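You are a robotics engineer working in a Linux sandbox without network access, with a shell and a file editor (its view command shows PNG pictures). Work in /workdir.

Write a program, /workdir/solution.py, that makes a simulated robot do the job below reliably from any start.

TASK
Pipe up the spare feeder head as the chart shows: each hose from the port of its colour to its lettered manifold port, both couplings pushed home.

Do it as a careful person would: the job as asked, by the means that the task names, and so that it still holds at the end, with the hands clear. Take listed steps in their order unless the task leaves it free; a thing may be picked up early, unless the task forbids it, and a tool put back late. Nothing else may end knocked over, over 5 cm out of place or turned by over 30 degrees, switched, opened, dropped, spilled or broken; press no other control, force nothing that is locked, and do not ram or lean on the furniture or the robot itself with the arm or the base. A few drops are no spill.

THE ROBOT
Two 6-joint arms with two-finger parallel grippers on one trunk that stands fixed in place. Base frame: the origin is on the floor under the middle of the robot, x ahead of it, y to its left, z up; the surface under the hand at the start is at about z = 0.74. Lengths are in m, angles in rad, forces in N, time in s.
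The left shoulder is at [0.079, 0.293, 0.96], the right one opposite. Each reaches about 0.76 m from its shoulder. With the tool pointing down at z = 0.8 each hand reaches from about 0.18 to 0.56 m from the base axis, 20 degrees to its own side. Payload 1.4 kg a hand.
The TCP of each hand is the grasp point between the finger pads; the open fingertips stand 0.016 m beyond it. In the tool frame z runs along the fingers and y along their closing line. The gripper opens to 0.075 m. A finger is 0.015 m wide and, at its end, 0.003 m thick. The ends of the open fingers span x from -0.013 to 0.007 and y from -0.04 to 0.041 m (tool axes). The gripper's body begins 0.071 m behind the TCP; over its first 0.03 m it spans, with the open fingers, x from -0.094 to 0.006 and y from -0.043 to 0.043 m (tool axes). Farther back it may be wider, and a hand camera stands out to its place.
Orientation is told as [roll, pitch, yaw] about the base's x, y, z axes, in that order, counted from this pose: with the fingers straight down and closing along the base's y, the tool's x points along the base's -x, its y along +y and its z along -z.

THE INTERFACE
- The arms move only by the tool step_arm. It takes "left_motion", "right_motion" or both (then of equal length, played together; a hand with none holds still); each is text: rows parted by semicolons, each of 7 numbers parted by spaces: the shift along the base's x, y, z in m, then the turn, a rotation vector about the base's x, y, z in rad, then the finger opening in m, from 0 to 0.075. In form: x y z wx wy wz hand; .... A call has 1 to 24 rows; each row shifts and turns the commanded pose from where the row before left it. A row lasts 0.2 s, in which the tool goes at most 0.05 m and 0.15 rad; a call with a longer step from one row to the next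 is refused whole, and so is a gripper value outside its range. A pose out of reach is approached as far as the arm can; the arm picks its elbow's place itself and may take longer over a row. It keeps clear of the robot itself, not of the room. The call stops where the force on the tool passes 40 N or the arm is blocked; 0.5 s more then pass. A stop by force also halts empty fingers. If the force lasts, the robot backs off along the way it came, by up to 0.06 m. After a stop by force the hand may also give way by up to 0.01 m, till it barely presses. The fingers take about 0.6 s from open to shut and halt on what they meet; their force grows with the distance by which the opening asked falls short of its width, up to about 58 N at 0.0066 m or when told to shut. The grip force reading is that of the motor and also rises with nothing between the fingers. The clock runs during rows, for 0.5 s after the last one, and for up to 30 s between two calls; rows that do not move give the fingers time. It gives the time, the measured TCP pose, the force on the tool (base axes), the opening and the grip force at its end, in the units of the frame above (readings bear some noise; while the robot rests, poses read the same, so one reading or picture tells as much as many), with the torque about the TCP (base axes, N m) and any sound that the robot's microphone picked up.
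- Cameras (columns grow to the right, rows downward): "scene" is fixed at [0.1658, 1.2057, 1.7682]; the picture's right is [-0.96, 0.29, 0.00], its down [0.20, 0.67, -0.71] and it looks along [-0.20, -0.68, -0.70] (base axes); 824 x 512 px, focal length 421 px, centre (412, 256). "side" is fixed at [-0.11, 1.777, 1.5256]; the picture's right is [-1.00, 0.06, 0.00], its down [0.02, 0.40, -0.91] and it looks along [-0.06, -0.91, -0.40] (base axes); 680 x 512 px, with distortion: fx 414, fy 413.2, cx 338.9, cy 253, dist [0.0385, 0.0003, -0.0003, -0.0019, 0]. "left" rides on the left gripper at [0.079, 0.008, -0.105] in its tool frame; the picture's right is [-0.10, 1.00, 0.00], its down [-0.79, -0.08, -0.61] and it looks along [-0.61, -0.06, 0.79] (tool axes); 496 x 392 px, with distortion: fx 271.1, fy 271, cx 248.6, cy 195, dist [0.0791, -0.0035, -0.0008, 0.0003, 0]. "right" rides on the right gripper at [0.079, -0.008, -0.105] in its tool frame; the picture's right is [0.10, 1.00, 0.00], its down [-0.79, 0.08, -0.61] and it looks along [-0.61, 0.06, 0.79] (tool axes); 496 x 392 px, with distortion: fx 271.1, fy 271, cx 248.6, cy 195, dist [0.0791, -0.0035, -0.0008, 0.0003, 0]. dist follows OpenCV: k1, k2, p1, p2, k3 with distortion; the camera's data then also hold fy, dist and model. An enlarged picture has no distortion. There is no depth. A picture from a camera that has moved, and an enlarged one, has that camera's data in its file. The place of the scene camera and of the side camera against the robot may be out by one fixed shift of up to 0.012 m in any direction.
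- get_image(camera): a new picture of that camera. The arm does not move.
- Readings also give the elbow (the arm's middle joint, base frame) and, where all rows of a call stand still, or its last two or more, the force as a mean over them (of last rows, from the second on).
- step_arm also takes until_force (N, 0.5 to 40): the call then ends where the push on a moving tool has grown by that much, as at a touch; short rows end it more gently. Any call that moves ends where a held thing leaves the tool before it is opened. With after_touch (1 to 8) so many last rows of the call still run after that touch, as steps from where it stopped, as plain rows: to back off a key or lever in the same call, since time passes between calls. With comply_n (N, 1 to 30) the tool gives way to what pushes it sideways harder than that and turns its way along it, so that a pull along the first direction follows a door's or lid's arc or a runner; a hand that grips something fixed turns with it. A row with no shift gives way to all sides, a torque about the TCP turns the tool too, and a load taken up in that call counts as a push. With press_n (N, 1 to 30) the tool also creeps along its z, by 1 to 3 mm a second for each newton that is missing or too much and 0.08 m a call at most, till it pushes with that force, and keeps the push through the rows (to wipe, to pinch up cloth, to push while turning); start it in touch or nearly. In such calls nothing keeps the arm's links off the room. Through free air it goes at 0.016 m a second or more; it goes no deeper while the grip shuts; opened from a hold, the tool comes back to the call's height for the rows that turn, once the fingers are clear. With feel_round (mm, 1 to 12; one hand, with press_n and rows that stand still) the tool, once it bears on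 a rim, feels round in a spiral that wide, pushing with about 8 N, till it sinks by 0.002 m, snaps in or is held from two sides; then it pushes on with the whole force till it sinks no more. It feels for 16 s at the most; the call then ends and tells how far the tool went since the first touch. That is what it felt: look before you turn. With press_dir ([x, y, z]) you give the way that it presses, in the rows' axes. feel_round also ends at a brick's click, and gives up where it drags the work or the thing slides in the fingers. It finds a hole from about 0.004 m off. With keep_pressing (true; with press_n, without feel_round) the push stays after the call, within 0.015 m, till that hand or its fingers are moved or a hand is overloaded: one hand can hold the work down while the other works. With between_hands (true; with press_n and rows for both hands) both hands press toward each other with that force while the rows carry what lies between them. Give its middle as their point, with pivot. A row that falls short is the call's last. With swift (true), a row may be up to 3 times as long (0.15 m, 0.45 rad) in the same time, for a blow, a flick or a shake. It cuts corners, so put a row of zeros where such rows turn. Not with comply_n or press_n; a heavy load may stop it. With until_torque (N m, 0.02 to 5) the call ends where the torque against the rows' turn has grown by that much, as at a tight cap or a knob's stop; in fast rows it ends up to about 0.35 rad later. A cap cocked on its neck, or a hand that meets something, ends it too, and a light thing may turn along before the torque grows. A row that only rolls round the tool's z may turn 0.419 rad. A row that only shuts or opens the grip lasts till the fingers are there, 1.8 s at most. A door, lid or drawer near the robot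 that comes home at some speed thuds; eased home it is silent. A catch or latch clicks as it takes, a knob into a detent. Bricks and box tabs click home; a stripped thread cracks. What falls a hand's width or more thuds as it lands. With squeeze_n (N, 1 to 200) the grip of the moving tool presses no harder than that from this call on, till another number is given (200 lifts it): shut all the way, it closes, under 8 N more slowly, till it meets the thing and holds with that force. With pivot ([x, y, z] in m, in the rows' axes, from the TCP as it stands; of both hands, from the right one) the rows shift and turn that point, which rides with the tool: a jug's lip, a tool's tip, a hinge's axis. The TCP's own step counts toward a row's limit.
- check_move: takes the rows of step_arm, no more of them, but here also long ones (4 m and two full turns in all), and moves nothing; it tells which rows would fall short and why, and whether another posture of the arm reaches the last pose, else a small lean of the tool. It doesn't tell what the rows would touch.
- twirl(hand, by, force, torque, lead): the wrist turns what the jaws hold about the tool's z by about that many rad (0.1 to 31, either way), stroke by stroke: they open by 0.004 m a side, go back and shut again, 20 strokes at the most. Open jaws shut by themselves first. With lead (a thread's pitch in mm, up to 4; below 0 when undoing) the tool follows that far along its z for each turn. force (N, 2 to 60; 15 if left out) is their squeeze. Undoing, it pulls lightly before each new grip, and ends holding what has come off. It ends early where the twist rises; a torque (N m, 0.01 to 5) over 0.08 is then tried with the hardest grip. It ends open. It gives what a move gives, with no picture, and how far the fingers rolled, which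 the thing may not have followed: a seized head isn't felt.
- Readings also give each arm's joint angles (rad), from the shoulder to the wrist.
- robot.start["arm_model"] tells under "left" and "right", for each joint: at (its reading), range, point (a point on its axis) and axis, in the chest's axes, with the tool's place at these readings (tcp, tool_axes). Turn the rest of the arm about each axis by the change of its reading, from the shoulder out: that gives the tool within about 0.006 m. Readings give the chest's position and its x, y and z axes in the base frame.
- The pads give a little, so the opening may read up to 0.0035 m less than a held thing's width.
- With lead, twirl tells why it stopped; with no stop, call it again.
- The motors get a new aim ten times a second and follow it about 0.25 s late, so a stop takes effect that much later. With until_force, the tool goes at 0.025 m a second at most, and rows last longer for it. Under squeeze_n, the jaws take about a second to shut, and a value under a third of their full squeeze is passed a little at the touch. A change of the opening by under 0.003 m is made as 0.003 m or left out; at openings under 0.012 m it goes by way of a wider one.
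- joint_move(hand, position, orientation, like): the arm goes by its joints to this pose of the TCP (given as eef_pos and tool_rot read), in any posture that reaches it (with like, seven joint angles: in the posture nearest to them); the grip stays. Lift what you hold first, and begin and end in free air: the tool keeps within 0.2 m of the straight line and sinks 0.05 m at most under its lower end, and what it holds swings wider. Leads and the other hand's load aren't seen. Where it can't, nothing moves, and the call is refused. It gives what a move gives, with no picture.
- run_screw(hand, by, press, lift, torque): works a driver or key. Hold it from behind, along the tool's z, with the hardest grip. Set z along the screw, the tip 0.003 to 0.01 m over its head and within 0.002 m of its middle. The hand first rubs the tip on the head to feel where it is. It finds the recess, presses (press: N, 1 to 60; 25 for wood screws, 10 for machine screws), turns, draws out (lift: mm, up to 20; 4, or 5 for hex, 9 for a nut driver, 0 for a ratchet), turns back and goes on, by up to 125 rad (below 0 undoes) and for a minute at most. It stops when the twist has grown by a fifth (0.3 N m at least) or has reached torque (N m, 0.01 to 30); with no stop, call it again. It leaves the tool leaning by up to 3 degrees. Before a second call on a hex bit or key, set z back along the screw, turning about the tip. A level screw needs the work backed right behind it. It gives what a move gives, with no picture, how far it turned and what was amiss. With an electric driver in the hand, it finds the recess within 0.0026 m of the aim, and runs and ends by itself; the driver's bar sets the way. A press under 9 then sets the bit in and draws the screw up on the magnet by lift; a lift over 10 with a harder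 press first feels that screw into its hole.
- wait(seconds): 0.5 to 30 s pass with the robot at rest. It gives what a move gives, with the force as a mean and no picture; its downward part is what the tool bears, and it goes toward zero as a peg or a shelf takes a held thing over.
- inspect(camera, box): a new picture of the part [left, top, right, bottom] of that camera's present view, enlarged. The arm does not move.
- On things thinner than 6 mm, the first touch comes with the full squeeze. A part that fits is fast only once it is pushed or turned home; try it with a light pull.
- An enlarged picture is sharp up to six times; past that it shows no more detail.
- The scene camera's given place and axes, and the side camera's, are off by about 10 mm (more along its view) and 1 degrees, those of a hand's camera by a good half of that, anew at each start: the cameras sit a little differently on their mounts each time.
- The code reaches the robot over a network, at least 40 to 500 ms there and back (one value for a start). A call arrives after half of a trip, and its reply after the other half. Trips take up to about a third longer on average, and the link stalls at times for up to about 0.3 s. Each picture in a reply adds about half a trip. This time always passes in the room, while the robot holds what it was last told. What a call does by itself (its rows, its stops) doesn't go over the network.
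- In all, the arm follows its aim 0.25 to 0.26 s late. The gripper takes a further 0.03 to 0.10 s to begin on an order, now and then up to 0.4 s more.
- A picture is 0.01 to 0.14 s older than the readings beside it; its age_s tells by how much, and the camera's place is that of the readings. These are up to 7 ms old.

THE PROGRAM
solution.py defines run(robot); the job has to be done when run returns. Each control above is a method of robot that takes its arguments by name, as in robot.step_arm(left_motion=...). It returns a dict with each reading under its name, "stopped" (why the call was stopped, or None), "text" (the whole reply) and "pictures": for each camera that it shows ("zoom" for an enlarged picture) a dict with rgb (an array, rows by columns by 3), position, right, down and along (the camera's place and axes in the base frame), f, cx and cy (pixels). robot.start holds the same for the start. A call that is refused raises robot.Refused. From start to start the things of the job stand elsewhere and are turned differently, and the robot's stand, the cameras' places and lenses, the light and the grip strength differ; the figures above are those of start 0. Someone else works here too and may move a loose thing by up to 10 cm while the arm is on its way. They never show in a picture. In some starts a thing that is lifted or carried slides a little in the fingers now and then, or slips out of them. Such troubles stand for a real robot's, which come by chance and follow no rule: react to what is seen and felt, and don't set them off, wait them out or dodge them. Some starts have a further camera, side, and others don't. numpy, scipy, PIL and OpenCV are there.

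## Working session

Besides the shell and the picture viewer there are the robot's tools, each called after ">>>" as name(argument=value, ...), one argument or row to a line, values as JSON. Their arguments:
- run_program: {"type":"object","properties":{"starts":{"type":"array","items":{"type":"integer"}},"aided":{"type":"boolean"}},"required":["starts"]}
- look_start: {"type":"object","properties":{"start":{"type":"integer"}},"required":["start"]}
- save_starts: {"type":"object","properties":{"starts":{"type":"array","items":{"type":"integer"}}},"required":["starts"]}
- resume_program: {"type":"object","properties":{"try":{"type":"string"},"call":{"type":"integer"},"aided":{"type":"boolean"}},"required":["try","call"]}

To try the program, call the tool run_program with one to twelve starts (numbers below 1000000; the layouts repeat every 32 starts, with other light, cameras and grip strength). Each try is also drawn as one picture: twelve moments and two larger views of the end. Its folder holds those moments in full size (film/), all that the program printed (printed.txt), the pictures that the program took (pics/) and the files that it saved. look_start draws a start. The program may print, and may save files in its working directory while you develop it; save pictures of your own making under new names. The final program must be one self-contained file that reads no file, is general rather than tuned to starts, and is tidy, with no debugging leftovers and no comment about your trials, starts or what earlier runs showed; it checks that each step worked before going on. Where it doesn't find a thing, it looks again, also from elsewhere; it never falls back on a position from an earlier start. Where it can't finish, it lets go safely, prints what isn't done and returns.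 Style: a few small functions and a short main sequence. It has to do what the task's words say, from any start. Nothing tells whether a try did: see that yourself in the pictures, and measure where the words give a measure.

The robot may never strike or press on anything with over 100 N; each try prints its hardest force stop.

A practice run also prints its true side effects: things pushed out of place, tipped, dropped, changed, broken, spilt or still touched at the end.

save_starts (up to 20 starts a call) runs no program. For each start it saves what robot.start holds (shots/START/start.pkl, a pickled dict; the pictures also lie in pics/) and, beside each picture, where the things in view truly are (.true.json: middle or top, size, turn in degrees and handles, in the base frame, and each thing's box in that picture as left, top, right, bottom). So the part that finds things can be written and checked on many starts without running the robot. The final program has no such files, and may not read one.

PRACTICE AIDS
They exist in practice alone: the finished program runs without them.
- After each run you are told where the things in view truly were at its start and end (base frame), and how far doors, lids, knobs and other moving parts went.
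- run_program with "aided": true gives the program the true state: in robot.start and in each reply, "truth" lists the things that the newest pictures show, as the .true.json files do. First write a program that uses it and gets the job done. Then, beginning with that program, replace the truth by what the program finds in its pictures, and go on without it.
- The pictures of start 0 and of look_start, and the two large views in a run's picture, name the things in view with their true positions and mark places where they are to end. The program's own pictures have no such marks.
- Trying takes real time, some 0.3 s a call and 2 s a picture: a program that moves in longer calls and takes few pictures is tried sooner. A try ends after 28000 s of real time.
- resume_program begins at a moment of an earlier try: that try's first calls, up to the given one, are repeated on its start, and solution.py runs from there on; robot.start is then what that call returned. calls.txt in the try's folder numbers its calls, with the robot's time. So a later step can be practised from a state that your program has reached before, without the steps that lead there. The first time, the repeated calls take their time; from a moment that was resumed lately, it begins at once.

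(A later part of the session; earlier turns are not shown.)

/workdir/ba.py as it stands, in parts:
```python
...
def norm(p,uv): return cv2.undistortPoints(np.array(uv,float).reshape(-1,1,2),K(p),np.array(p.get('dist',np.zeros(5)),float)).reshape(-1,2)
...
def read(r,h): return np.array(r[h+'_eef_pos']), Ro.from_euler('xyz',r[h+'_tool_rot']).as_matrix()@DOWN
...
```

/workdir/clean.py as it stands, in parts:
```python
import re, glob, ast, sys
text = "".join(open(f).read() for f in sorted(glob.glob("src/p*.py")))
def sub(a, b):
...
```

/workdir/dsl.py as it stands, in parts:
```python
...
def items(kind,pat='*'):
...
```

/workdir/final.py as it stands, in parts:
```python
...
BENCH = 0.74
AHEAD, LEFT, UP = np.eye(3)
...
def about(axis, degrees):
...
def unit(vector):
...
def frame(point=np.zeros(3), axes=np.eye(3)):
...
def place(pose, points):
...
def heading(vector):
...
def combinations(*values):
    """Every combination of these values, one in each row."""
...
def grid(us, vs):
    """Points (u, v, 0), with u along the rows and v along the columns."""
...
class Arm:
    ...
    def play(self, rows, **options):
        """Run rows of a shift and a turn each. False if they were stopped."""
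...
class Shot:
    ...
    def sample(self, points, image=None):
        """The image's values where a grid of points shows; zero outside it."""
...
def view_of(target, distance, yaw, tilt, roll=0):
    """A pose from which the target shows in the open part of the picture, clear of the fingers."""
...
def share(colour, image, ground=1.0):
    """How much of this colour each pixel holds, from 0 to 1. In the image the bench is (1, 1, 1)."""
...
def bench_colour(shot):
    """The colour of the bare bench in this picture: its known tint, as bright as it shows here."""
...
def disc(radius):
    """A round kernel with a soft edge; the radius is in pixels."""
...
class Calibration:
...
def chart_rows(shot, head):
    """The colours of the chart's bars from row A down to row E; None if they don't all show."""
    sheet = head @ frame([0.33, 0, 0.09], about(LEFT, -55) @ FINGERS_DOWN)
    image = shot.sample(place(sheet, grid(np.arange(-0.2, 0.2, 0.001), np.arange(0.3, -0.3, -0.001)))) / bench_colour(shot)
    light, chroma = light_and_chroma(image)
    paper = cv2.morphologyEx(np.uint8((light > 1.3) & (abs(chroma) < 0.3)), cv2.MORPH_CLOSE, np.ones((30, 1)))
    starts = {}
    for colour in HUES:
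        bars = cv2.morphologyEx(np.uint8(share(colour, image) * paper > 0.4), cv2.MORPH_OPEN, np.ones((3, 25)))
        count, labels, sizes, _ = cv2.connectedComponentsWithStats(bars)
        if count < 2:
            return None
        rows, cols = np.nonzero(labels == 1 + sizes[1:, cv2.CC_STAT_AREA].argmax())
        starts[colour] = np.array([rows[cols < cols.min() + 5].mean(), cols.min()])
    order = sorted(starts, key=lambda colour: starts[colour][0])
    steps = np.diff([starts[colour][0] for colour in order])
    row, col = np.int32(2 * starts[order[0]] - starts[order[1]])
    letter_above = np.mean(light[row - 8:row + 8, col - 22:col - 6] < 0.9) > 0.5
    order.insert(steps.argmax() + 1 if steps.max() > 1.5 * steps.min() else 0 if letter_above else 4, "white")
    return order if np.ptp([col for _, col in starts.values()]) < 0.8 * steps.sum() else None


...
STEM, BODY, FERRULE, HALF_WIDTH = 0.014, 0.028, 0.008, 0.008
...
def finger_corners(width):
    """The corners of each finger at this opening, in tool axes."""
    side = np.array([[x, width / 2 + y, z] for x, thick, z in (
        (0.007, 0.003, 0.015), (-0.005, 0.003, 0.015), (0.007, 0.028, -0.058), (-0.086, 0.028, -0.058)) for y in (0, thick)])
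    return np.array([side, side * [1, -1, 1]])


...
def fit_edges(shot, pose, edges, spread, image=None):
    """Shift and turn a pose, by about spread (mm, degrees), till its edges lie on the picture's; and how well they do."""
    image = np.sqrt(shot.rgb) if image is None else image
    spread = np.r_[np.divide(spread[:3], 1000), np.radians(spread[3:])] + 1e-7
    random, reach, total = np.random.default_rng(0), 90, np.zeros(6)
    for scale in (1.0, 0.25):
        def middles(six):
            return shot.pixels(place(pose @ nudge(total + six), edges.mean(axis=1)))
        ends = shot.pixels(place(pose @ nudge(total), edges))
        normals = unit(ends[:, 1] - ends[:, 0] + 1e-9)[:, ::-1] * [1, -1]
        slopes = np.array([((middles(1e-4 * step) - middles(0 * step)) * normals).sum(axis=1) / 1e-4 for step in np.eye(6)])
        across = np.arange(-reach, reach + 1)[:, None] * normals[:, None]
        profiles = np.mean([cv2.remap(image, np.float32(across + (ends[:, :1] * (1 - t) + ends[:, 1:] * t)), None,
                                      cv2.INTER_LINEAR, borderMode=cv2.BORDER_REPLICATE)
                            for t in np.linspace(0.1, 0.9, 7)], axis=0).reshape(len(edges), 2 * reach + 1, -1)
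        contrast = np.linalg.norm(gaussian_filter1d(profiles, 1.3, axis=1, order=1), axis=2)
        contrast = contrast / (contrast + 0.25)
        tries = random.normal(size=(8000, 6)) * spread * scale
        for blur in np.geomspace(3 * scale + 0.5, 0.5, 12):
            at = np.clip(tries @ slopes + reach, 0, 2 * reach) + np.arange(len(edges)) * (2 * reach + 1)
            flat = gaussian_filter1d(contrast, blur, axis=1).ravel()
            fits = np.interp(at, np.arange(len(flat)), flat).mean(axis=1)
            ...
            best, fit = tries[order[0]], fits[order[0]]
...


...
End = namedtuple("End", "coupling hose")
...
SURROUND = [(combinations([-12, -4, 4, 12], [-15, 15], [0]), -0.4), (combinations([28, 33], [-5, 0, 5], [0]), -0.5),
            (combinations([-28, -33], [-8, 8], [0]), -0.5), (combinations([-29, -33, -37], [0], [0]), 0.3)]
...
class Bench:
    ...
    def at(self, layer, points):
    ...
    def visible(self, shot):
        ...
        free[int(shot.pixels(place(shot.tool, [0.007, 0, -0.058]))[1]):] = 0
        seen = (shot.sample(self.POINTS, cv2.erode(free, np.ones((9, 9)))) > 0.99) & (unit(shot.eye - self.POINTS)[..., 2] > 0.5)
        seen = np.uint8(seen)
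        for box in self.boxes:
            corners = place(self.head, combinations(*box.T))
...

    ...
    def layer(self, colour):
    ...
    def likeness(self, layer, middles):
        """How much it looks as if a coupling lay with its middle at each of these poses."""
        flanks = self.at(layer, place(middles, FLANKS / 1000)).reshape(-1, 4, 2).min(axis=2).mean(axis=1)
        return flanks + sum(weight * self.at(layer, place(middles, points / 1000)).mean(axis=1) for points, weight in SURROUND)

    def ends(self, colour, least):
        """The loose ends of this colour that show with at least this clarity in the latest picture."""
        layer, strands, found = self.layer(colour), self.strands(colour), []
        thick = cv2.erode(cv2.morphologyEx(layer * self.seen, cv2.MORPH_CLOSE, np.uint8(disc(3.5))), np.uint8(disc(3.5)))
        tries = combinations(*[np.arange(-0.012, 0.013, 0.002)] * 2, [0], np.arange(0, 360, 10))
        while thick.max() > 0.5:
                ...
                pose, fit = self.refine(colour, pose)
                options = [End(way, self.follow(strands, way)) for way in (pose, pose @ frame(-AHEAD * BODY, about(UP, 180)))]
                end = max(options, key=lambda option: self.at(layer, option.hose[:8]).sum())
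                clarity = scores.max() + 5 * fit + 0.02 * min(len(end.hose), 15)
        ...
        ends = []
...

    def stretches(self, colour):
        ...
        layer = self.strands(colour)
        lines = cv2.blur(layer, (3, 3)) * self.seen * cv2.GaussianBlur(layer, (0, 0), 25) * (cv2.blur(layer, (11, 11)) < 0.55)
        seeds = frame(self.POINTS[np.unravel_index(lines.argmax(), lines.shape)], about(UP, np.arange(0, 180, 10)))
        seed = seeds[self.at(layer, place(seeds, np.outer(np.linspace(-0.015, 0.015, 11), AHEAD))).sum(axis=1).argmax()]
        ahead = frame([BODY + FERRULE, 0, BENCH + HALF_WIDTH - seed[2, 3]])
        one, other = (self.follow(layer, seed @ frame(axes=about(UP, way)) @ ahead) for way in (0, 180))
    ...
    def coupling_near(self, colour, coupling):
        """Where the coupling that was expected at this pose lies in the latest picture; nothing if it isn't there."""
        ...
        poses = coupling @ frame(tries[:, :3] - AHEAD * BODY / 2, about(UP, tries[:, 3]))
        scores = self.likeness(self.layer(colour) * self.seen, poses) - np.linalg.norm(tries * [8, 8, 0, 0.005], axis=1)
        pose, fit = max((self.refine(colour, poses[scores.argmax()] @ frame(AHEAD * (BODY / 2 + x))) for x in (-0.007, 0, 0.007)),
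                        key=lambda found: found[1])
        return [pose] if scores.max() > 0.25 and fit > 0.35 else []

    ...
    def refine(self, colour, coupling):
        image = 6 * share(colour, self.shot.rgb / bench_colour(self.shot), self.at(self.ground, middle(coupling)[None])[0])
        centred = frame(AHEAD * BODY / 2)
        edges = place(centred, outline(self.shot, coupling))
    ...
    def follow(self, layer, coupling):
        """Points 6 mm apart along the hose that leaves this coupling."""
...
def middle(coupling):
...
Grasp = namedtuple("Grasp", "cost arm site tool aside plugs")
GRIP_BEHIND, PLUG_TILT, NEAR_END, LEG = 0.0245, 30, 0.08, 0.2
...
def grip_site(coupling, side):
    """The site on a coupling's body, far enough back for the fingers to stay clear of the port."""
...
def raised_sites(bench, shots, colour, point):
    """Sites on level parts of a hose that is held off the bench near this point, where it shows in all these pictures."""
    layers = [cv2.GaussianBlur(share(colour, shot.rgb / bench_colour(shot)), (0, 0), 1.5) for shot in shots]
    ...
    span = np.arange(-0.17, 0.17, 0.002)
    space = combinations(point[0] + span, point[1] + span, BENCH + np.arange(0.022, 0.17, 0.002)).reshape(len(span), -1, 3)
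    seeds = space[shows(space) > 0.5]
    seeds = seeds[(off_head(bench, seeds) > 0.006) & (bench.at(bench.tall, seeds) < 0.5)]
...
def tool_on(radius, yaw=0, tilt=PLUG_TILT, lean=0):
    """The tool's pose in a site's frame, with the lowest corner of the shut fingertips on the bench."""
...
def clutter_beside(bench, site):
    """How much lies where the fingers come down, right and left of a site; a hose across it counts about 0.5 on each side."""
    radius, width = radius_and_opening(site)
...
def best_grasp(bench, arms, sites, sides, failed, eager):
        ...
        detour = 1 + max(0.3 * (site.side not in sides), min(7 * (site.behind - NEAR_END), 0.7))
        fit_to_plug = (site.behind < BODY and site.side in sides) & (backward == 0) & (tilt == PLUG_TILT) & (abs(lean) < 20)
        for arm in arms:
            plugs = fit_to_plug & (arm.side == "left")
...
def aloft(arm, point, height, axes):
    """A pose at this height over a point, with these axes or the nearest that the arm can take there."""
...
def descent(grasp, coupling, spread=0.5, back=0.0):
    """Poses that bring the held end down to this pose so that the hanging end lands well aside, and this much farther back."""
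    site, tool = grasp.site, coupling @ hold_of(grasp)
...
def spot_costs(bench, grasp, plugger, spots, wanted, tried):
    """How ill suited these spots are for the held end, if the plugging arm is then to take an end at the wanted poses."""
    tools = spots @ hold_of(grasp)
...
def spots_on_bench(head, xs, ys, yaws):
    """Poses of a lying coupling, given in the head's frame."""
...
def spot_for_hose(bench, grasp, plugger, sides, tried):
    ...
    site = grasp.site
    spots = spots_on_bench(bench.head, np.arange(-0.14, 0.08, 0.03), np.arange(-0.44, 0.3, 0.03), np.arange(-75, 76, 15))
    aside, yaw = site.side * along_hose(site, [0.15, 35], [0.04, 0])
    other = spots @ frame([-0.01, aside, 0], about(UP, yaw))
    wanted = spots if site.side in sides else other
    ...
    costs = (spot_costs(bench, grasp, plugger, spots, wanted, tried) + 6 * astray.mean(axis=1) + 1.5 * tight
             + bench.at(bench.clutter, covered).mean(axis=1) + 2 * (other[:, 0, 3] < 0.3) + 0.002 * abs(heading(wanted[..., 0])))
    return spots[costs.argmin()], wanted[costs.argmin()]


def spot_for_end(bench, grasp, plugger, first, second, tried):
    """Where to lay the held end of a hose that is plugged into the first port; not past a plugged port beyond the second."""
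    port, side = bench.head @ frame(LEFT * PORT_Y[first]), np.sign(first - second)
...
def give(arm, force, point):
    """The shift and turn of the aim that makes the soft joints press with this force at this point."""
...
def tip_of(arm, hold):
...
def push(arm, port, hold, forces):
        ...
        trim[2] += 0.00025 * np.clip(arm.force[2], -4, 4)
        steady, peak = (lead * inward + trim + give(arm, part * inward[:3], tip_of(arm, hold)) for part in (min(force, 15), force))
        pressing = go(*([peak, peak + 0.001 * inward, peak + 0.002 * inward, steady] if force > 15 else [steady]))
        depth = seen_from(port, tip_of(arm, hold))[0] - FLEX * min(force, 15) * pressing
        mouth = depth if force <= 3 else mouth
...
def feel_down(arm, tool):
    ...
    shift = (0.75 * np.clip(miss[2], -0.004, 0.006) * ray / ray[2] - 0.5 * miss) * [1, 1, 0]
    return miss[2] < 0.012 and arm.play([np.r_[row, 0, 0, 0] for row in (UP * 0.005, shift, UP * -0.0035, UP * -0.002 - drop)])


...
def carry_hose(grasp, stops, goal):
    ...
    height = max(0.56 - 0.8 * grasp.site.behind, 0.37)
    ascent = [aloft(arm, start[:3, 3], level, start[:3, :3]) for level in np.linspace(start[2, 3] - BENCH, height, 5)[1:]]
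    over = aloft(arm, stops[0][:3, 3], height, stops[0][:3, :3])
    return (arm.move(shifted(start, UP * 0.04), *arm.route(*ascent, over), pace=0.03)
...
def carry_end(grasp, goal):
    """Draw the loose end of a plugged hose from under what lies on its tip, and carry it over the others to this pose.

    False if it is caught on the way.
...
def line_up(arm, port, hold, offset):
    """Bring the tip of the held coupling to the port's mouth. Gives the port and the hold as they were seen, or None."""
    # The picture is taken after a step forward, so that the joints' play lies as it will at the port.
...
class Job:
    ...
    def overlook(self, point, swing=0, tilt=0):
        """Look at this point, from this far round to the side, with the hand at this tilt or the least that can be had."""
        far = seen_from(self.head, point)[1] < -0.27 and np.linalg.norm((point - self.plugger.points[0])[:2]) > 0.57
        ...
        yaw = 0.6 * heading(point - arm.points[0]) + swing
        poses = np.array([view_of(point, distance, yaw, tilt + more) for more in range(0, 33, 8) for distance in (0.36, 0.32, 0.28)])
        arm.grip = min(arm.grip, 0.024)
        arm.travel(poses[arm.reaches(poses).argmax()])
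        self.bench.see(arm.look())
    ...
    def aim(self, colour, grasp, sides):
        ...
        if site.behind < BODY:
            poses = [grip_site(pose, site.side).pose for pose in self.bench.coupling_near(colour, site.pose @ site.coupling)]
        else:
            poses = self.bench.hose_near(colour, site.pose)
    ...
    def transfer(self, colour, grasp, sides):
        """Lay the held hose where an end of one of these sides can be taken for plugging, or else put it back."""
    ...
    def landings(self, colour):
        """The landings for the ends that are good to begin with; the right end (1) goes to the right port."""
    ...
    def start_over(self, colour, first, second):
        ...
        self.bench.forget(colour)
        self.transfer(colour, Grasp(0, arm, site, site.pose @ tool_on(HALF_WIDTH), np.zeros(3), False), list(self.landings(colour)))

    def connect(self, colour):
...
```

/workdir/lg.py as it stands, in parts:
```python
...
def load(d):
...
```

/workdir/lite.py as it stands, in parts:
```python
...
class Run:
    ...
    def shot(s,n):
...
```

```bash
cd /workdir && cat > lint.py <<'EOF'
import ast, sys, builtins
src=open(sys.argv[1]).read();T=ast.parse(src)
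names=[n for n in ast.walk(T) if isinstance(n,ast.Name)];attrs={n.attr for n in ast.walk(T) if isinstance(n,ast.Attribute) and isinstance(n.ctx,ast.Load)}
loaded={n.id for n in names if isinstance(n.ctx,ast.Load)}
for f in ast.walk(T):
    if isinstance(f,ast.FunctionDef):
        if f.name not in loaded|attrs and not f.name.startswith('__'): print('unused function',f.name)
        L={n.id for n in ast.walk(f) if isinstance(n,ast.Name) and isinstance(n.ctx,ast.Load)}
        S={n.id for n in ast.walk(f) if isinstance(n,ast.Name) and isinstance(n.ctx,ast.Store)}|{a.arg for a in f.args.args}
        for v in S-L-{'_','self'}: print('unused in',f.name,v)
        if f.end_lineno-f.lineno>25: print('long',f.name,f.end_lineno-f.lineno)
for n in T.body:
    if isinstance(n,ast.Assign):
        for t in ast.walk(n):
            if isinstance(t,ast.Name) and isinstance(t.ctx,ast.Store) and t.id not in loaded: print('unused global',t.id)
    if isinstance(n,(ast.Import,ast.ImportFrom)):
        for a in n.names:
            if (a.asname or a.name) not in loaded: print('unused import',a.name)
for n in ast.walk(T):
    if isinstance(n,ast.Attribute) and isinstance(n.ctx,ast.Store) and n.attr not in attrs: print('unused attr',n.attr)
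stored={n.id for n in names if isinstance(n.ctx,ast.Store)}|{a.arg for a in ast.walk(T) if isinstance(a,ast.arg)}|{f.name for f in ast.walk(T) if isinstance(f,(ast.FunctionDef,ast.ClassDef))}|{a.asname or a.name for n in T.body if isinstance(n,(ast.Import,ast.ImportFrom)) for a in n.names}|{h.name for h in ast.walk(T) if isinstance(h,ast.ExceptHandler)}
print('undefined',loaded-stored-set(dir(builtins)))
print('lines >120:',[(i+1,len(l)) for i,l in enumerate(src.splitlines()) if len(l)>120])
EOF
python lint.py final.py; head -c 1500 runs/043_start95/calls.txt; cat runs/043_start95/printed.txt; ls runs/043_start95/pics | head -5
```

```text
long fit_edges 27
long best_grasp 28
long push 27
unused function run
undefined set()
lines >120: [(521, 123), (568, 125), (600, 122), (609, 124), (670, 129), (722, 127), (727, 121), (737, 126), (751, 126), (766, 130), (780, 123), (848, 122), (855, 123), (909, 126), (937, 124), (962, 127), (997, 122), (1015, 121), (1025, 129), (1030, 125), (1078, 131), (1132, 127), (1151, 122), (1201, 121), (1286, 123), (1290, 133), (1344, 125), (1442, 132)]
1 3.0 s step_arm
2 6.8 s step_arm
3 6.9 s inspect
4 8.3 s step_arm
5 8.4 s inspect
6 11.1 s step_arm
7 11.2 s get_image
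8 14.8 s step_arm
9 14.9 s get_image
10 18.8 s step_arm
11 18.9 s get_image
12 23.7 s step_arm
13 23.8 s get_image
14 26.9 s step_arm
15 27.0 s get_image
16 31.0 s step_arm
17 31.1 s get_image
18 35.5 s step_arm
19 40.8 s step_arm
20 40.8 s inspect
21 42.3 s step_arm
22 42.4 s inspect
23 45.5 s step_arm
24 45.5 s get_image
25 48.9 s step_arm
26 49.0 s get_image
27 53.2 s step_arm
28 53.3 s get_image
29 57.8 s step_arm
30 57.9 s get_image
31 60.8 s step_arm
32 60.9 s get_image
33 64.3 s step_arm
34 64.3 s get_image
35 67.1 s step_arm
36 67.2 s get_image
37 71.2 s step_arm
38 76.0 s step_arm
39 76.0 s get_image
40 79.2 s step_arm
41 79.3 s get_image
42 82.4 s step_arm
43 82.5 s get_image
44 86.3 s step_arm
45 86.4 s get_image
46 89.2 s step_arm
47 89.2 s get_image
48 93.2 s step_arm
49 93.3 s get_image
50 96.1 s step_arm
51 96.2 s get_image
52 99.0 s step_arm
53 99.1 s get_image
54 103.3 s step_arm
55 103.4 s get_image
56 107.1 s step_arm
57 107.2 s get_image
58 110.9 s step_arm
59 111.0 s get_image
60 116.7 s step_arm
61 116.8 s get_image
62 121.9 s step_arm
63 126.1 s step_arm
64 126.2 s get_image
65 129.1 s step_arm
66 129.2 s get_image
67 133.3 s step_arm
68 137.6 s step_arm
69 137.6 s get_image
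70 141.2 s step_arm
71 141.3 s get_image
72 144.9 s step_arm
73 145.0 s get_image
74 148.5 s step_arm
75 148.6 s get_image
76 155.0 s step_arm
77 157.0 s step_arm
All five hoses are piped up.
000_left.json
000_left.png
000_right.json
000_right.png
000_scene.json
```

```bash
cd /workdir && python sm.py 043 2>&1 | cut -c1-400 | sed -n 60,120p; grep -n -E "find |close|spread|picked|set down|unplugged|spot|costly|bad width" runs/043_start95/dbg.txt | cut -c1-220 | head -120
```

```text
  S@712 0123456789  end@777 2678 cpu 96
043_start80 
  R@51  P.* P.*
  W@111  r25v l25v P.* l25v P/.*
  Y@214  r54v P.* P.*
  B@287  l72v P.* ? P.*
  G@364  l25v P.* P.*g
  S@448 0123456789  end@514 1672 cpu 49
043_start81 
  R@51  P.* ? ? P.*
  W@115  r25v P.* P.*
  Y@190  r90v P.* P.*
  B@267  l54v P.* P/.*
  G@343  l90v l54v P.* P.*g
  S@436 0123456789  end@500 1582 cpu 50
043_start82 
  R@51  l90v P.* P.*
  W@126  r25v P.* P.*
  Y@204  r54v P/.* P.*
  B@278  l72v P.* ? ? P/.*
  G@358  P.* P.*g
  S@422 0123456789  end@488 1565 cpu 46
043_start95 
  R@51  ? ? ? ? ? ? ? ?
  R@75  l100v
  R@88  P/.* ? ? ?g Uv P.* ? ? ?g Uv P.v P.* ? ? ?g Uv l90v l54v P.* l72v P.v P.....v l72vg Uv P.* l54v
  W@488  r72v P.* P.*
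  Y@562  r54v P.* Pv P.*
  B@650  l90~ l72v l54v P.* P.*
  G@744  l72v P.* l72v ? ? ?g Uv P.* ? ? ?g Uv P.* P.*
  R@929  ? ? ?g Uv P/.v P.* l72~ P/.*g
  S@1035 0123456789  end@1099 3639 cpu 133
18:[51] find red [-1, 1] left [0.653 0.259 0.746] None 
24:[53] find red [-1, 1] left [0.6539 0.169  0.7398] None 
27:[55] find red [-1, 1] left [0.6393 0.5093 0.7398] None 
31:[57] find red [-1, 1] left [0.3852 0.2532 0.7398] None 
40:[59] find red [-1, 1] left [0.4596 0.5321 0.7398] None 
41:[61] find red [-1, 1] left [0.3814 0.0133 0.7398] None 
42:[64] find red [-1, 1] right [ 0.6281 -0.2006  0.7398] None 
43:[66] find red [-1, 1] right [ 0.4281 -0.1975  0.7398] None 
48:[75] find raised red [0.5239 0.2755 0.8   ] L c1.14 s0.100 [0.516 0.316] h80 z[0.5 0. ] side+1 
49:[75] close L c1.14 s0.100 [0.516 0.316] h80 z[0.5 0. ] side+1 
52:[80] picked 0.0049 
53:[80] spot [-0.08  0.13 -0.03] -16.0 0.07
54:[84] set down True 0.0049 None 
64:[88] find red [-1, 1] left [0.3775 0.3137 0.7478] L c1.07 s0.025 [0.418 0.299] h-69 z[ 0.5 -0. ] side-1 PLUG 
66:[90] close L c1.12 s0.025 [0.422 0.298] h-68 z[ 0.5 -0. ] side-1 PLUG
69:[95] picked 0.0162 
70:[95] spread 0.75 [0.4025 0.0817]
86:[119] find red [-1, 1] left [0.4025 0.0417 0.7478] None 
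87:[121] find red [-1, 1] left [0.3814 0.0133 0.7398] None 
88:[123] find red [-1, 1] left [0.3852 0.2532 0.7398] None 
91:[127] unplugged 0.0159 pop None
93:[127] spot [-0.02  0.28 -0.03] -16.0 0.07
94:[131] set down True 0.0159 None 
102:[135] find red [-1, 1] left [0.4399 0.4628 0.7478] L c0.00 s0.025 [0.398 0.442] h53 z[0.5 0. ] side+1 PLUG 
104:[137] close L c0.00 s0.025 [0.402 0.443] h55 z[0.5 0. ] side+1 PLUG
107:[142] picked 0.0168 
108:[142] spread 0.75 [0.4046 0.2142]
125:[167] find red [-1, 1] left [0.4046 0.2542 0.7478] None 
126:[169] find red [-1, 1] left [0.3852 0.2532 0.7398] None 
127:[171] find red [-1, 1] left [0.3814 0.0133 0.7398] None 
130:[175] unplugged 0.0168 pop None
132:[175] spot [-0.08 -0.29 -0.03] -1.0 0.39
133:[179] set down True 0.0168 None 
137:[183] find red [1] left [ 0.3694 -0.1166  0.7478] L c0.00 s0.025 [ 0.387 -0.116] h-12 z[0.5 0. ] side+1 PLUG 
139:[185] close L c0.00 s0.025 [ 0.388 -0.117] h-12 z[ 0.5 -0. ] side+1 PLUG
142:[190] picked 0.0171 
143:[190] spread 1.0 [0.3949 0.2331]
145:[196] spot [-0.14  0.13 -0.03] -46.0 0.47
146:[200] set down True 0.0171 None 
152:[204] find red [-1, 1] left [0.3282 0.3324 0.7478] L c0.00 s0.025 [0.503 0.465] h30 z[ 0.5 -0. ] side-1 PLUG 
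154:[206] close L c0.00 s0.025 [0.502 0.469] h29 z[0.5 0. ] side-1 PLUG
157:[211] picked 0.0168 
158:[211] spread 1.0 [0.3922 0.0631]
173:[234] find red [-1, 1] left [0.3922 0.0231 0.7478] None 
174:[236] find red [-1, 1] left [0.3814 0.0133 0.7398] None 
175:[239] find red [-1, 1] right [ 0.4281 -0.1975  0.7398] None 
178:[244] unplugged 0.0162 pop None
180:[244] spot [-0.08 -0.23 -0.03] 29.0 0.07
181:[248] set down True 0.0159 None 
183:[252] find red [-1, 1] left [ 0.3754 -0.0766  0.7478] L c1.07 s0.090 [ 0.364 -0.098] h21 z[0.5 0. ] side-1  
184:[254] close L c1.42 s0.090 [ 0.366 -0.105] h16 z[ 0.5 -0. ] side-1 
187:[259] picked 0.0041 
188:[259] spot [-0.08 -0.17 -0.03] 29.0 0.18
189:[263] set down True 0.0041 None 
196:[267] find red [-1, 1] left [ 0.3763 -0.0167  0.7478] L c1.14 s0.054 [ 0.419 -0.035] h-30 z[0.5 0.2] side-1  
197:[269] close L c1.12 s0.054 [ 0.419 -0.035] h-25 z[ 0.5 -0. ] side-1 
200:[274] picked 0.0043 
201:[274] spot [-0.08  0.28 -0.03] -1.0 0.38
202:[278] set down True 0.0043 None 
210:[282] find red [1] left [0.3784 0.4534 0.7478] L c0.00 s0.025 [0.357 0.451] h24 z[ 0.5 -0. ] side+1 PLUG 
212:[284] close L c0.00 s0.025 [0.36  0.454] h25 z[ 0.5 -0. ] side+1 PLUG
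215:[289] picked 0.0162 
216:[289] spread 1.0 [0.3949 0.2331]
233:[312] find red [-1, 1] left [0.3949 0.2731 0.7478] L c1.15 s0.072 [0.454 0.202] h67 z[ 0.5 -0.2] side-1  
234:[314] close L c2.17 s0.072 [0.453 0.203] h27 z[ 0.5 -0.2] side-1 
237:[319] picked 0.0046 
238:[319] spot [-0.1  -0.02 -0.03] 29.0 0.03
240:[320] set down True 0.0046 None 
243:[324] find red [-1, 1] left [0.3289 0.1207 0.74  ] L c0.30 s0.025 [0.392 0.195] h80 z[0.5 0. ] side-1 PLUG 
245:[326] close L c0.00 s0.025 [0.391 0.2  ] h84 z[ 0.5 -0. ] side-1 PLUG
248:[331] picked 0.0171 
251:[335] spot [-0.14  0.02 -0.03] 29.0 0.01
253:[336] set down True 0.0171 None 
256:[340] find red [-1, 1] left [0.3264 0.1792 0.74  ] L c0.10 s0.025 [0.389 0.246] h60 z[ 0.5 -0. ] side-1 PLUG 
258:[342] close L c0.00 s0.025 [0.396 0.252] h65 z[ 0.5 -0. ] side-1 PLUG
261:[347] picked 0.0162 
324:[415] spot [-0.14 -0.06 -0.03] 29.0 0.07
326:[416] set down True 0.0159 None 
328:[420] find red [-1, 1] left [0.3262 0.0983 0.74  ] L c1.00 s0.072 [0.429 0.17 ] h45 z[ 0.5 -0. ] side-1  
329:[422] close L c1.00 s0.072 [0.43  0.168] h40 z[0.5 0. ] side-1 
332:[427] picked 0.0046 
333:[427] spot [-0.16  0.08 -0.03] 59.0 0.08
335:[428] set down True 0.0046 None 
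338:[434] unplugged 0.0159 pop None
340:[434] spot [-0.08  0.13 -0.03] -16.0 0.48
341:[438] set down True 0.0159 None 
345:[442] find red [-1, 1] left [0.3775 0.3137 0.7478] L c0.00 s0.025 [0.384 0.312] h-19 z[0.5 0. ] side+1 PLUG 
347:[444] close L c0.00 s0.025 [0.391 0.311] h-19 z[0.5 0. ] side+1 PLUG
350:[449] picked 0.0168 
351:[449] spread 0.5 [0.4143 0.1953]
371:[475] find red [-1, 1] left [0.4143 0.2353 0.7478] L c1.00 s0.054 [0.44  0.191] h38 z[ 0.5 -0. ] side-1  
372:[477] close L c1.11 s0.054 [0.443 0.187] h38 z[ 0.5 -0. ] side-1 
375:[482] picked 0.0046 
376:[482] spot [-0.1  -0.02 -0.03] 29.0 0.43
378:[483] set down True 0.0046 None 
386:[488] find white [-1, 1] right [ 0.5735 -0.191   0.746 ] R c1.10 s0.072 [ 0.643 -0.192] h-24 z[ 0.5 -0. ] side-1  
387:[490] close R c1.10 s0.072 [ 0.644 -0.19 ] h-24 z[ 0.5 -0. ] side-1 
390:[495] picked 0.0052 
391:[495] spot [-0.08 -0.23 -0.03] 29.0 0.09
392:[499] set down True 0.0052 None 
396:[504] find white [-1, 1] left [ 0.3754 -0.0766  0.7478] L c0.00 s0.025 [ 0.376 -0.078] h32 z[0.5 0. ] side-1 PLUG 
398:[506] close L c0.00 s0.025 [ 0.376 -0.077] h35 z[ 0.5 -0. ] side-1 PLUG
401:[511] picked 0.0157 
402:[511] spread 0.75 [0.4033 0.1317]
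419:[533] find white [-1, 1] left [0.4033 0.0917 0.7478] L c0.00 s0.025 [0.405 0.111] h-40 z[ 0.5 -0. ] side+1 PLUG 
421:[535] close L c0.00 s0.025 [0.41  0.106] h-38 z[0.5 0. ] side+1 PLUG
424:[540] picked 0.0162 
444:[562] find yellow [1] right [ 0.536 -0.116  0.746] R c1.24 s0.054 [ 0.626 -0.088] h26 z[0.5 0.2] side+1  
445:[564] close R c1.47 s0.054 [ 0.625 -0.086] h31 z[0.5 0.2] side+1 
448:[569] picked 0.0052 
449:[569] spot [-0.14 -0.41 -0.03] -76.0 0.63
450:[573] set down True 0.0052 None 
456:[579] find yellow [1] left [ 0.3378 -0.1974  0.7478] L c0.19 s0.025 [ 0.335 -0.222] h-80 z[ 0.5 -0. ] side+1 PLUG 
458:[581] close L c0.18 s0.025 [ 0.335 -0.224] h-78 z[0.5 0. ] side+1 PLUG
461:[586] picked 0.0159 
462:[586] spread 0.75 [0.4075 0.3992]
480:[611] find yellow [-1, 1] left [0.4075 0.4392 0.7478] L c0.35 s0.025 [0.412 0.332] h22 z[ 0.5 -0.2] side-1 PLUG 
482:[613] close L c1.50 s0.025 [0.42  0.334] h23 z[0.6 0. ] side-1 
485:[618] picked 0.0162 
486:[618] spot [-0.16  0.27 -0.03] 44.0 3.0
```

```bash
cd /workdir && cp final.py final_a.py && cat > wrap.py <<'EOF'
import glob
F={f:open(f).read() for f in sorted(glob.glob('src/p*.py'))}
def sub(a,b):
    hit=[f for f in F if a in F[f]]
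    assert len(hit)==1 and F[hit[0]].count(a)==1,a
    F[hit[0]]=F[hit[0]].replace(a,b)
sub("""    image = shot.sample(place(sheet, grid(np.arange(-0.2, 0.2, 0.001), np.arange(0.3, -0.3, -0.001)))) / bench_colour(shot)
""","""    points = place(sheet, grid(np.arange(-0.2, 0.2, 0.001), np.arange(0.3, -0.3, -0.001)))
    image = shot.sample(points) / bench_colour(shot)
""")
sub("""    side = np.array([[x, width / 2 + y, z] for x, thick, z in (
        (0.007, 0.003, 0.015), (-0.005, 0.003, 0.015), (0.007, 0.028, -0.058), (-0.086, 0.028, -0.058)) for y in (0, thick)])
""","""    edges = (0.007, 0.003, 0.015), (-0.005, 0.003, 0.015), (0.007, 0.028, -0.058), (-0.086, 0.028, -0.058)
    side = np.array([[x, width / 2 + y, z] for x, thick, z in edges for y in (0, thick)])
""")
sub('''"""Shift and turn a pose, by about spread (mm, degrees), till its edges lie on the picture's; and how well they do."""''',
    '''"""Move a pose, by about spread (mm, degrees), till its edges lie on the picture's; and how well they do."""''')
sub("""        slopes = np.array([((middles(1e-4 * step) - middles(0 * step)) * normals).sum(axis=1) / 1e-4 for step in np.eye(6)])
""","""        slopes = np.array([((middles(1e-4 * step) - middles(0 * step)) * normals).sum(axis=1) / 1e-4
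                           for step in np.eye(6)])
""")
sub("""        seen = (shot.sample(self.POINTS, cv2.erode(free, np.ones((9, 9)))) > 0.99) & (unit(shot.eye - self.POINTS)[..., 2] > 0.5)
        seen = np.uint8(seen)
""","""        steep = unit(shot.eye - self.POINTS)[..., 2] > 0.5
        seen = np.uint8((shot.sample(self.POINTS, cv2.erode(free, np.ones((9, 9)))) > 0.99) & steep)
""")
sub("""        return flanks + sum(weight * self.at(layer, place(middles, points / 1000)).mean(axis=1) for points, weight in SURROUND)
""","""        return flanks + sum(weight * self.at(layer, place(middles, points / 1000)).mean(axis=1)
                            for points, weight in SURROUND)
""")
sub("""        thick = cv2.erode(cv2.morphologyEx(layer * self.seen, cv2.MORPH_CLOSE, np.uint8(disc(3.5))), np.uint8(disc(3.5)))
""","""        kernel = np.uint8(disc(3.5))
        thick = cv2.erode(cv2.morphologyEx(layer * self.seen, cv2.MORPH_CLOSE, kernel), kernel)
""")
sub("""                options = [End(way, self.follow(strands, way)) for way in (pose, pose @ frame(-AHEAD * BODY, about(UP, 180)))]
""","""                reverse = pose @ frame(-AHEAD * BODY, about(UP, 180))
                options = [End(way, self.follow(strands, way)) for way in (pose, reverse)]
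""")
sub("""        lines = cv2.blur(layer, (3, 3)) * self.seen * cv2.GaussianBlur(layer, (0, 0), 25) * (cv2.blur(layer, (11, 11)) < 0.55)
""","""        thin = cv2.blur(layer, (11, 11)) < 0.55
        lines = cv2.blur(layer, (3, 3)) * self.seen * cv2.GaussianBlur(layer, (0, 0), 25) * thin
""")
sub("""        seed = seeds[self.at(layer, place(seeds, np.outer(np.linspace(-0.015, 0.015, 11), AHEAD))).sum(axis=1).argmax()]
""","""        seed = seeds[self.at(layer, place(seeds, np.outer(np.linspace(-0.015, 0.015, 11), AHEAD))).sum(axis=1).argmax()]
""")
sub("""        scores = self.likeness(self.layer(colour) * self.seen, poses) - np.linalg.norm(tries * [8, 8, 0, 0.005], axis=1)
        pose, fit = max((self.refine(colour, poses[scores.argmax()] @ frame(AHEAD * (BODY / 2 + x))) for x in (-0.007, 0, 0.007)),
                        key=lambda found: found[1])
""","""        scores = self.likeness(self.layer(colour) * self.seen, poses) - np.linalg.norm(tries * [8, 8, 0, 0.005], axis=1)
        guesses = [poses[scores.argmax()] @ frame(AHEAD * (BODY / 2 + x)) for x in (-0.007, 0, 0.007)]
        pose, fit = max((self.refine(colour, guess) for guess in guesses), key=lambda found: found[1])
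""")
sub("""        image = 6 * share(colour, self.shot.rgb / bench_colour(self.shot), self.at(self.ground, middle(coupling)[None])[0])
""","""        ground = self.at(self.ground, middle(coupling)[None])[0]
        image = 6 * share(colour, self.shot.rgb / bench_colour(self.shot), ground)
""")
sub('''"""Sites on level parts of a hose that is held off the bench near this point, where it shows in all these pictures."""''',
    '''"""Sites on level parts of a hose that is off the bench near this point, where it shows in all these pictures."""''')
sub("""    space = combinations(point[0] + span, point[1] + span, BENCH + np.arange(0.022, 0.17, 0.002)).reshape(len(span), -1, 3)
""","""    heights = BENCH + np.arange(0.022, 0.17, 0.002)
    space = combinations(point[0] + span, point[1] + span, heights).reshape(len(span), -1, 3)
""")
sub('''"""How much lies where the fingers come down, right and left of a site; a hose across it counts about 0.5 on each side."""''',
    '''"""How much lies where the fingers come down, right and left of a site; a hose across counts about 0.5 a side."""''')
sub("""        fit_to_plug = (site.behind < BODY and site.side in sides) & (backward == 0) & (tilt == PLUG_TILT) & (abs(lean) < 20)
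""","""        fit_to_plug = ((site.behind < BODY and site.side in sides)
                       & (backward == 0) & (tilt == PLUG_TILT) & (abs(lean) < 20))
""")
sub('''"""Poses that bring the held end down to this pose so that the hanging end lands well aside, and this much farther back."""''',
    '''"""Poses that bring the held end down to this pose so that the hanging end lands well aside, and this far back."""''')
sub('''"""How ill suited these spots are for the held end, if the plugging arm is then to take an end at the wanted poses."""''',
    '''"""How ill suited these spots are for the held end, if the plugger is then to take an end at the wanted poses."""''')
sub("""    spots = spots_on_bench(bench.head, np.arange(-0.14, 0.08, 0.03), np.arange(-0.44, 0.3, 0.03), np.arange(-75, 76, 15))
""","""    spots = spots_on_bench(bench.head, np.arange(-0.14, 0.08, 0.03), np.arange(-0.44, 0.3, 0.03),
                           np.arange(-75, 76, 15))
""")
sub("""             + bench.at(bench.clutter, covered).mean(axis=1) + 2 * (other[:, 0, 3] < 0.3) + 0.002 * abs(heading(wanted[..., 0])))
""","""             + bench.at(bench.clutter, covered).mean(axis=1) + 2 * (other[:, 0, 3] < 0.3)
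             + 0.002 * abs(heading(wanted[..., 0])))
""")
sub('''"""Where to lay the held end of a hose that is plugged into the first port; not past a plugged port beyond the second."""''',
    '''"""Where to lay the held end of a hose that is in the first port; not past a plugged port beyond the second."""''')
sub("""        steady, peak = (lead * inward + trim + give(arm, part * inward[:3], tip_of(arm, hold)) for part in (min(force, 15), force))
""","""        steady, peak = (lead * inward + trim + give(arm, part * inward[:3], tip_of(arm, hold))
                        for part in (min(force, 15), force))
""")
sub("""    return miss[2] < 0.012 and arm.play([np.r_[row, 0, 0, 0] for row in (UP * 0.005, shift, UP * -0.0035, UP * -0.002 - drop)])
""","""    steps = UP * 0.005, shift, UP * -0.0035, UP * -0.002 - drop
    return miss[2] < 0.012 and arm.play([np.r_[step, 0, 0, 0] for step in steps])
""")
sub("""    ascent = [aloft(arm, start[:3, 3], level, start[:3, :3]) for level in np.linspace(start[2, 3] - BENCH, height, 5)[1:]]
""","""    levels = np.linspace(start[2, 3] - BENCH, height, 5)[1:]
    ascent = [aloft(arm, start[:3, 3], level, start[:3, :3]) for level in levels]
""")
sub('''"""Draw the loose end of a plugged hose from under what lies on its tip, and carry it over the others to this pose.
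''','''"""Draw the loose end of a plugged hose from under what lies on its tip, and carry it over the others to this pose.
''')
sub('''"""Bring the tip of the held coupling to the port's mouth. Gives the port and the hold as they were seen, or None."""''',
    '''"""Bring the held coupling's tip to the port's mouth. Gives the port and the hold as they were seen, or None."""''')
sub('''"""Look at this point, from this far round to the side, with the hand at this tilt or the least that can be had."""''',
    '''"""Look at this point from this far round to the side, with the hand at this tilt or the least it can have."""''')
sub("""        poses = np.array([view_of(point, distance, yaw, tilt + more) for more in range(0, 33, 8) for distance in (0.36, 0.32, 0.28)])
""","""        poses = np.array([view_of(point, distance, yaw, tilt + more)
                          for more in range(0, 33, 8) for distance in (0.36, 0.32, 0.28)])
""")
sub("""            poses = [grip_site(pose, site.side).pose for pose in self.bench.coupling_near(colour, site.pose @ site.coupling)]
""","""            couplings = self.bench.coupling_near(colour, site.pose @ site.coupling)
            poses = [grip_site(coupling, site.side).pose for coupling in couplings]
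""")
sub("""        self.transfer(colour, Grasp(0, arm, site, site.pose @ tool_on(HALF_WIDTH), np.zeros(3), False), list(self.landings(colour)))
""","""        grasp = Grasp(0, arm, site, site.pose @ tool_on(HALF_WIDTH), np.zeros(3), False)
        self.transfer(colour, grasp, list(self.landings(colour)))
""")
for f,t in F.items(): open(f,'w').write(t)
EOF
python wrap.py && python clean.py final.py && python lint.py final.py && awk 'length>120{print FNR": "$0}' final.py
```

```text
1527 lines; longest 120
long fit_edges 28
long best_grasp 29
long push 28
unused function run
undefined set()
lines >120: []
```

```bash
cd /workdir && cat rp.py; cat > chk.py <<'EOF'
"""replays a logged try through the clean file and checks that it makes the same calls"""
import sys,pickle,numpy as np,cv2
G={};exec(open(sys.argv[1]).read(),G)
st,L=pickle.load(open('runs/%s/log.pkl'%sys.argv[2],'rb'))
def un(y):
    x=dict(y);x['pictures']={c:{**p,'rgb':cv2.imdecode(np.frombuffer(p['png'],np.uint8),1)} for c,p in y.get('pictures',{}).items()};return x
class R:
    Refused=KeyError;start=un(st);n=0;diff=0
    def __getattr__(s,name):
        def call(**k):
            e=L[s.n];s.n+=1;assert e[0]==name,(s.n,e[0],name);s.diff+=e[1]!=k;return un(e[2])
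        return call
r=R();G['run'](r);print(sys.argv[2],'calls',r.n,'of',len(L),'differing',r.diff)
EOF
(python chk.py final.py 043_start95 & python chk.py final.py 043_start77 & wait)
```

```text
"""offline replay: runs solution code against a log; keeps all Shots by call number"""
import pickle,numpy as np,cv2,glob,os,sys
from lg import full
from mont import mont
np.set_printoptions(precision=4,suppress=True,linewidth=200)
class End(BaseException): pass
def replay(d,upto=None,src=None,quiet=True,hook=None):
    d=full(d);st,L=pickle.load(open(d+'/log.pkl','rb'))
    code=open(src or d+'/solution.py').read()
    code=code[:code.index('# ================= DEV ONLY')]
    G={};log=[];last={}
    def un(y):
        x=dict(y);x['pictures']={c:{**p,'rgb':cv2.imdecode(np.frombuffer(p['png'],np.uint8),1)} for c,p in y.get('pictures',{}).items()};return x
    class R:
        start=un(st)
        class Refused(Exception): pass
        def __getattr__(s,n):
            def call(**k):
                if len(log)>=(upto or len(L)): raise End()
                e=L[len(log)]
                if e[0]!=n: print('diverged',len(log)+1,e[0],n); raise End()
                log.append(e);x=un(e[2]);last.update(x);return x
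            return call
    import pickle as _pk
    G.update(desc=lambda *a:"",tru=lambda *a:"",tip_truth=lambda *a:"",dbg=(lambda *a:None) if quiet else (lambda *a:print('[%d]'%len(log),*a)),_LAST=last,_LOG=log,_pk=_pk)
    exec(compile(code,d+'/solution.py','exec'),G)
    S={};keep={}
    if hook: hook(G,keep,log)
    for cname in ('Calibration','Job'):
        if cname in G:
            def wrap(cname=cname,old=G[cname].__init__):
                def init(s,*a,**k): keep[cname]=s;old(s,*a,**k)
                return init
            G[cname].__init__=wrap()
    old=G['Shot'].__init__
    def init(s,*a,**k): old(s,*a,**k);S[len(log)]=s if not os.environ.get("LEAN") else None;s.truth=log[-1][2].get('truth');s.width=s.arm.width
    G['Shot'].__init__=init
    try: G['run'](R())
    except End: pass
    except Exception as e: print('replay exception',repr(e))
    G['Shot'].__init__=old
    return G,S,keep,L
All five hoses are piped up.
043_start77 calls 693 of 693 differing 0
All five hoses are piped up.
043_start95 calls 1099 of 1099 differing 0
```

```bash
cd /workdir && cp final.py solution.py && mkdir -p old/v7c && cp src/*.py final.py old/v7c/ && md5sum solution.py
```

```text
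fb0308166a3b0c8f7437a89520772a5c  solution.py
```

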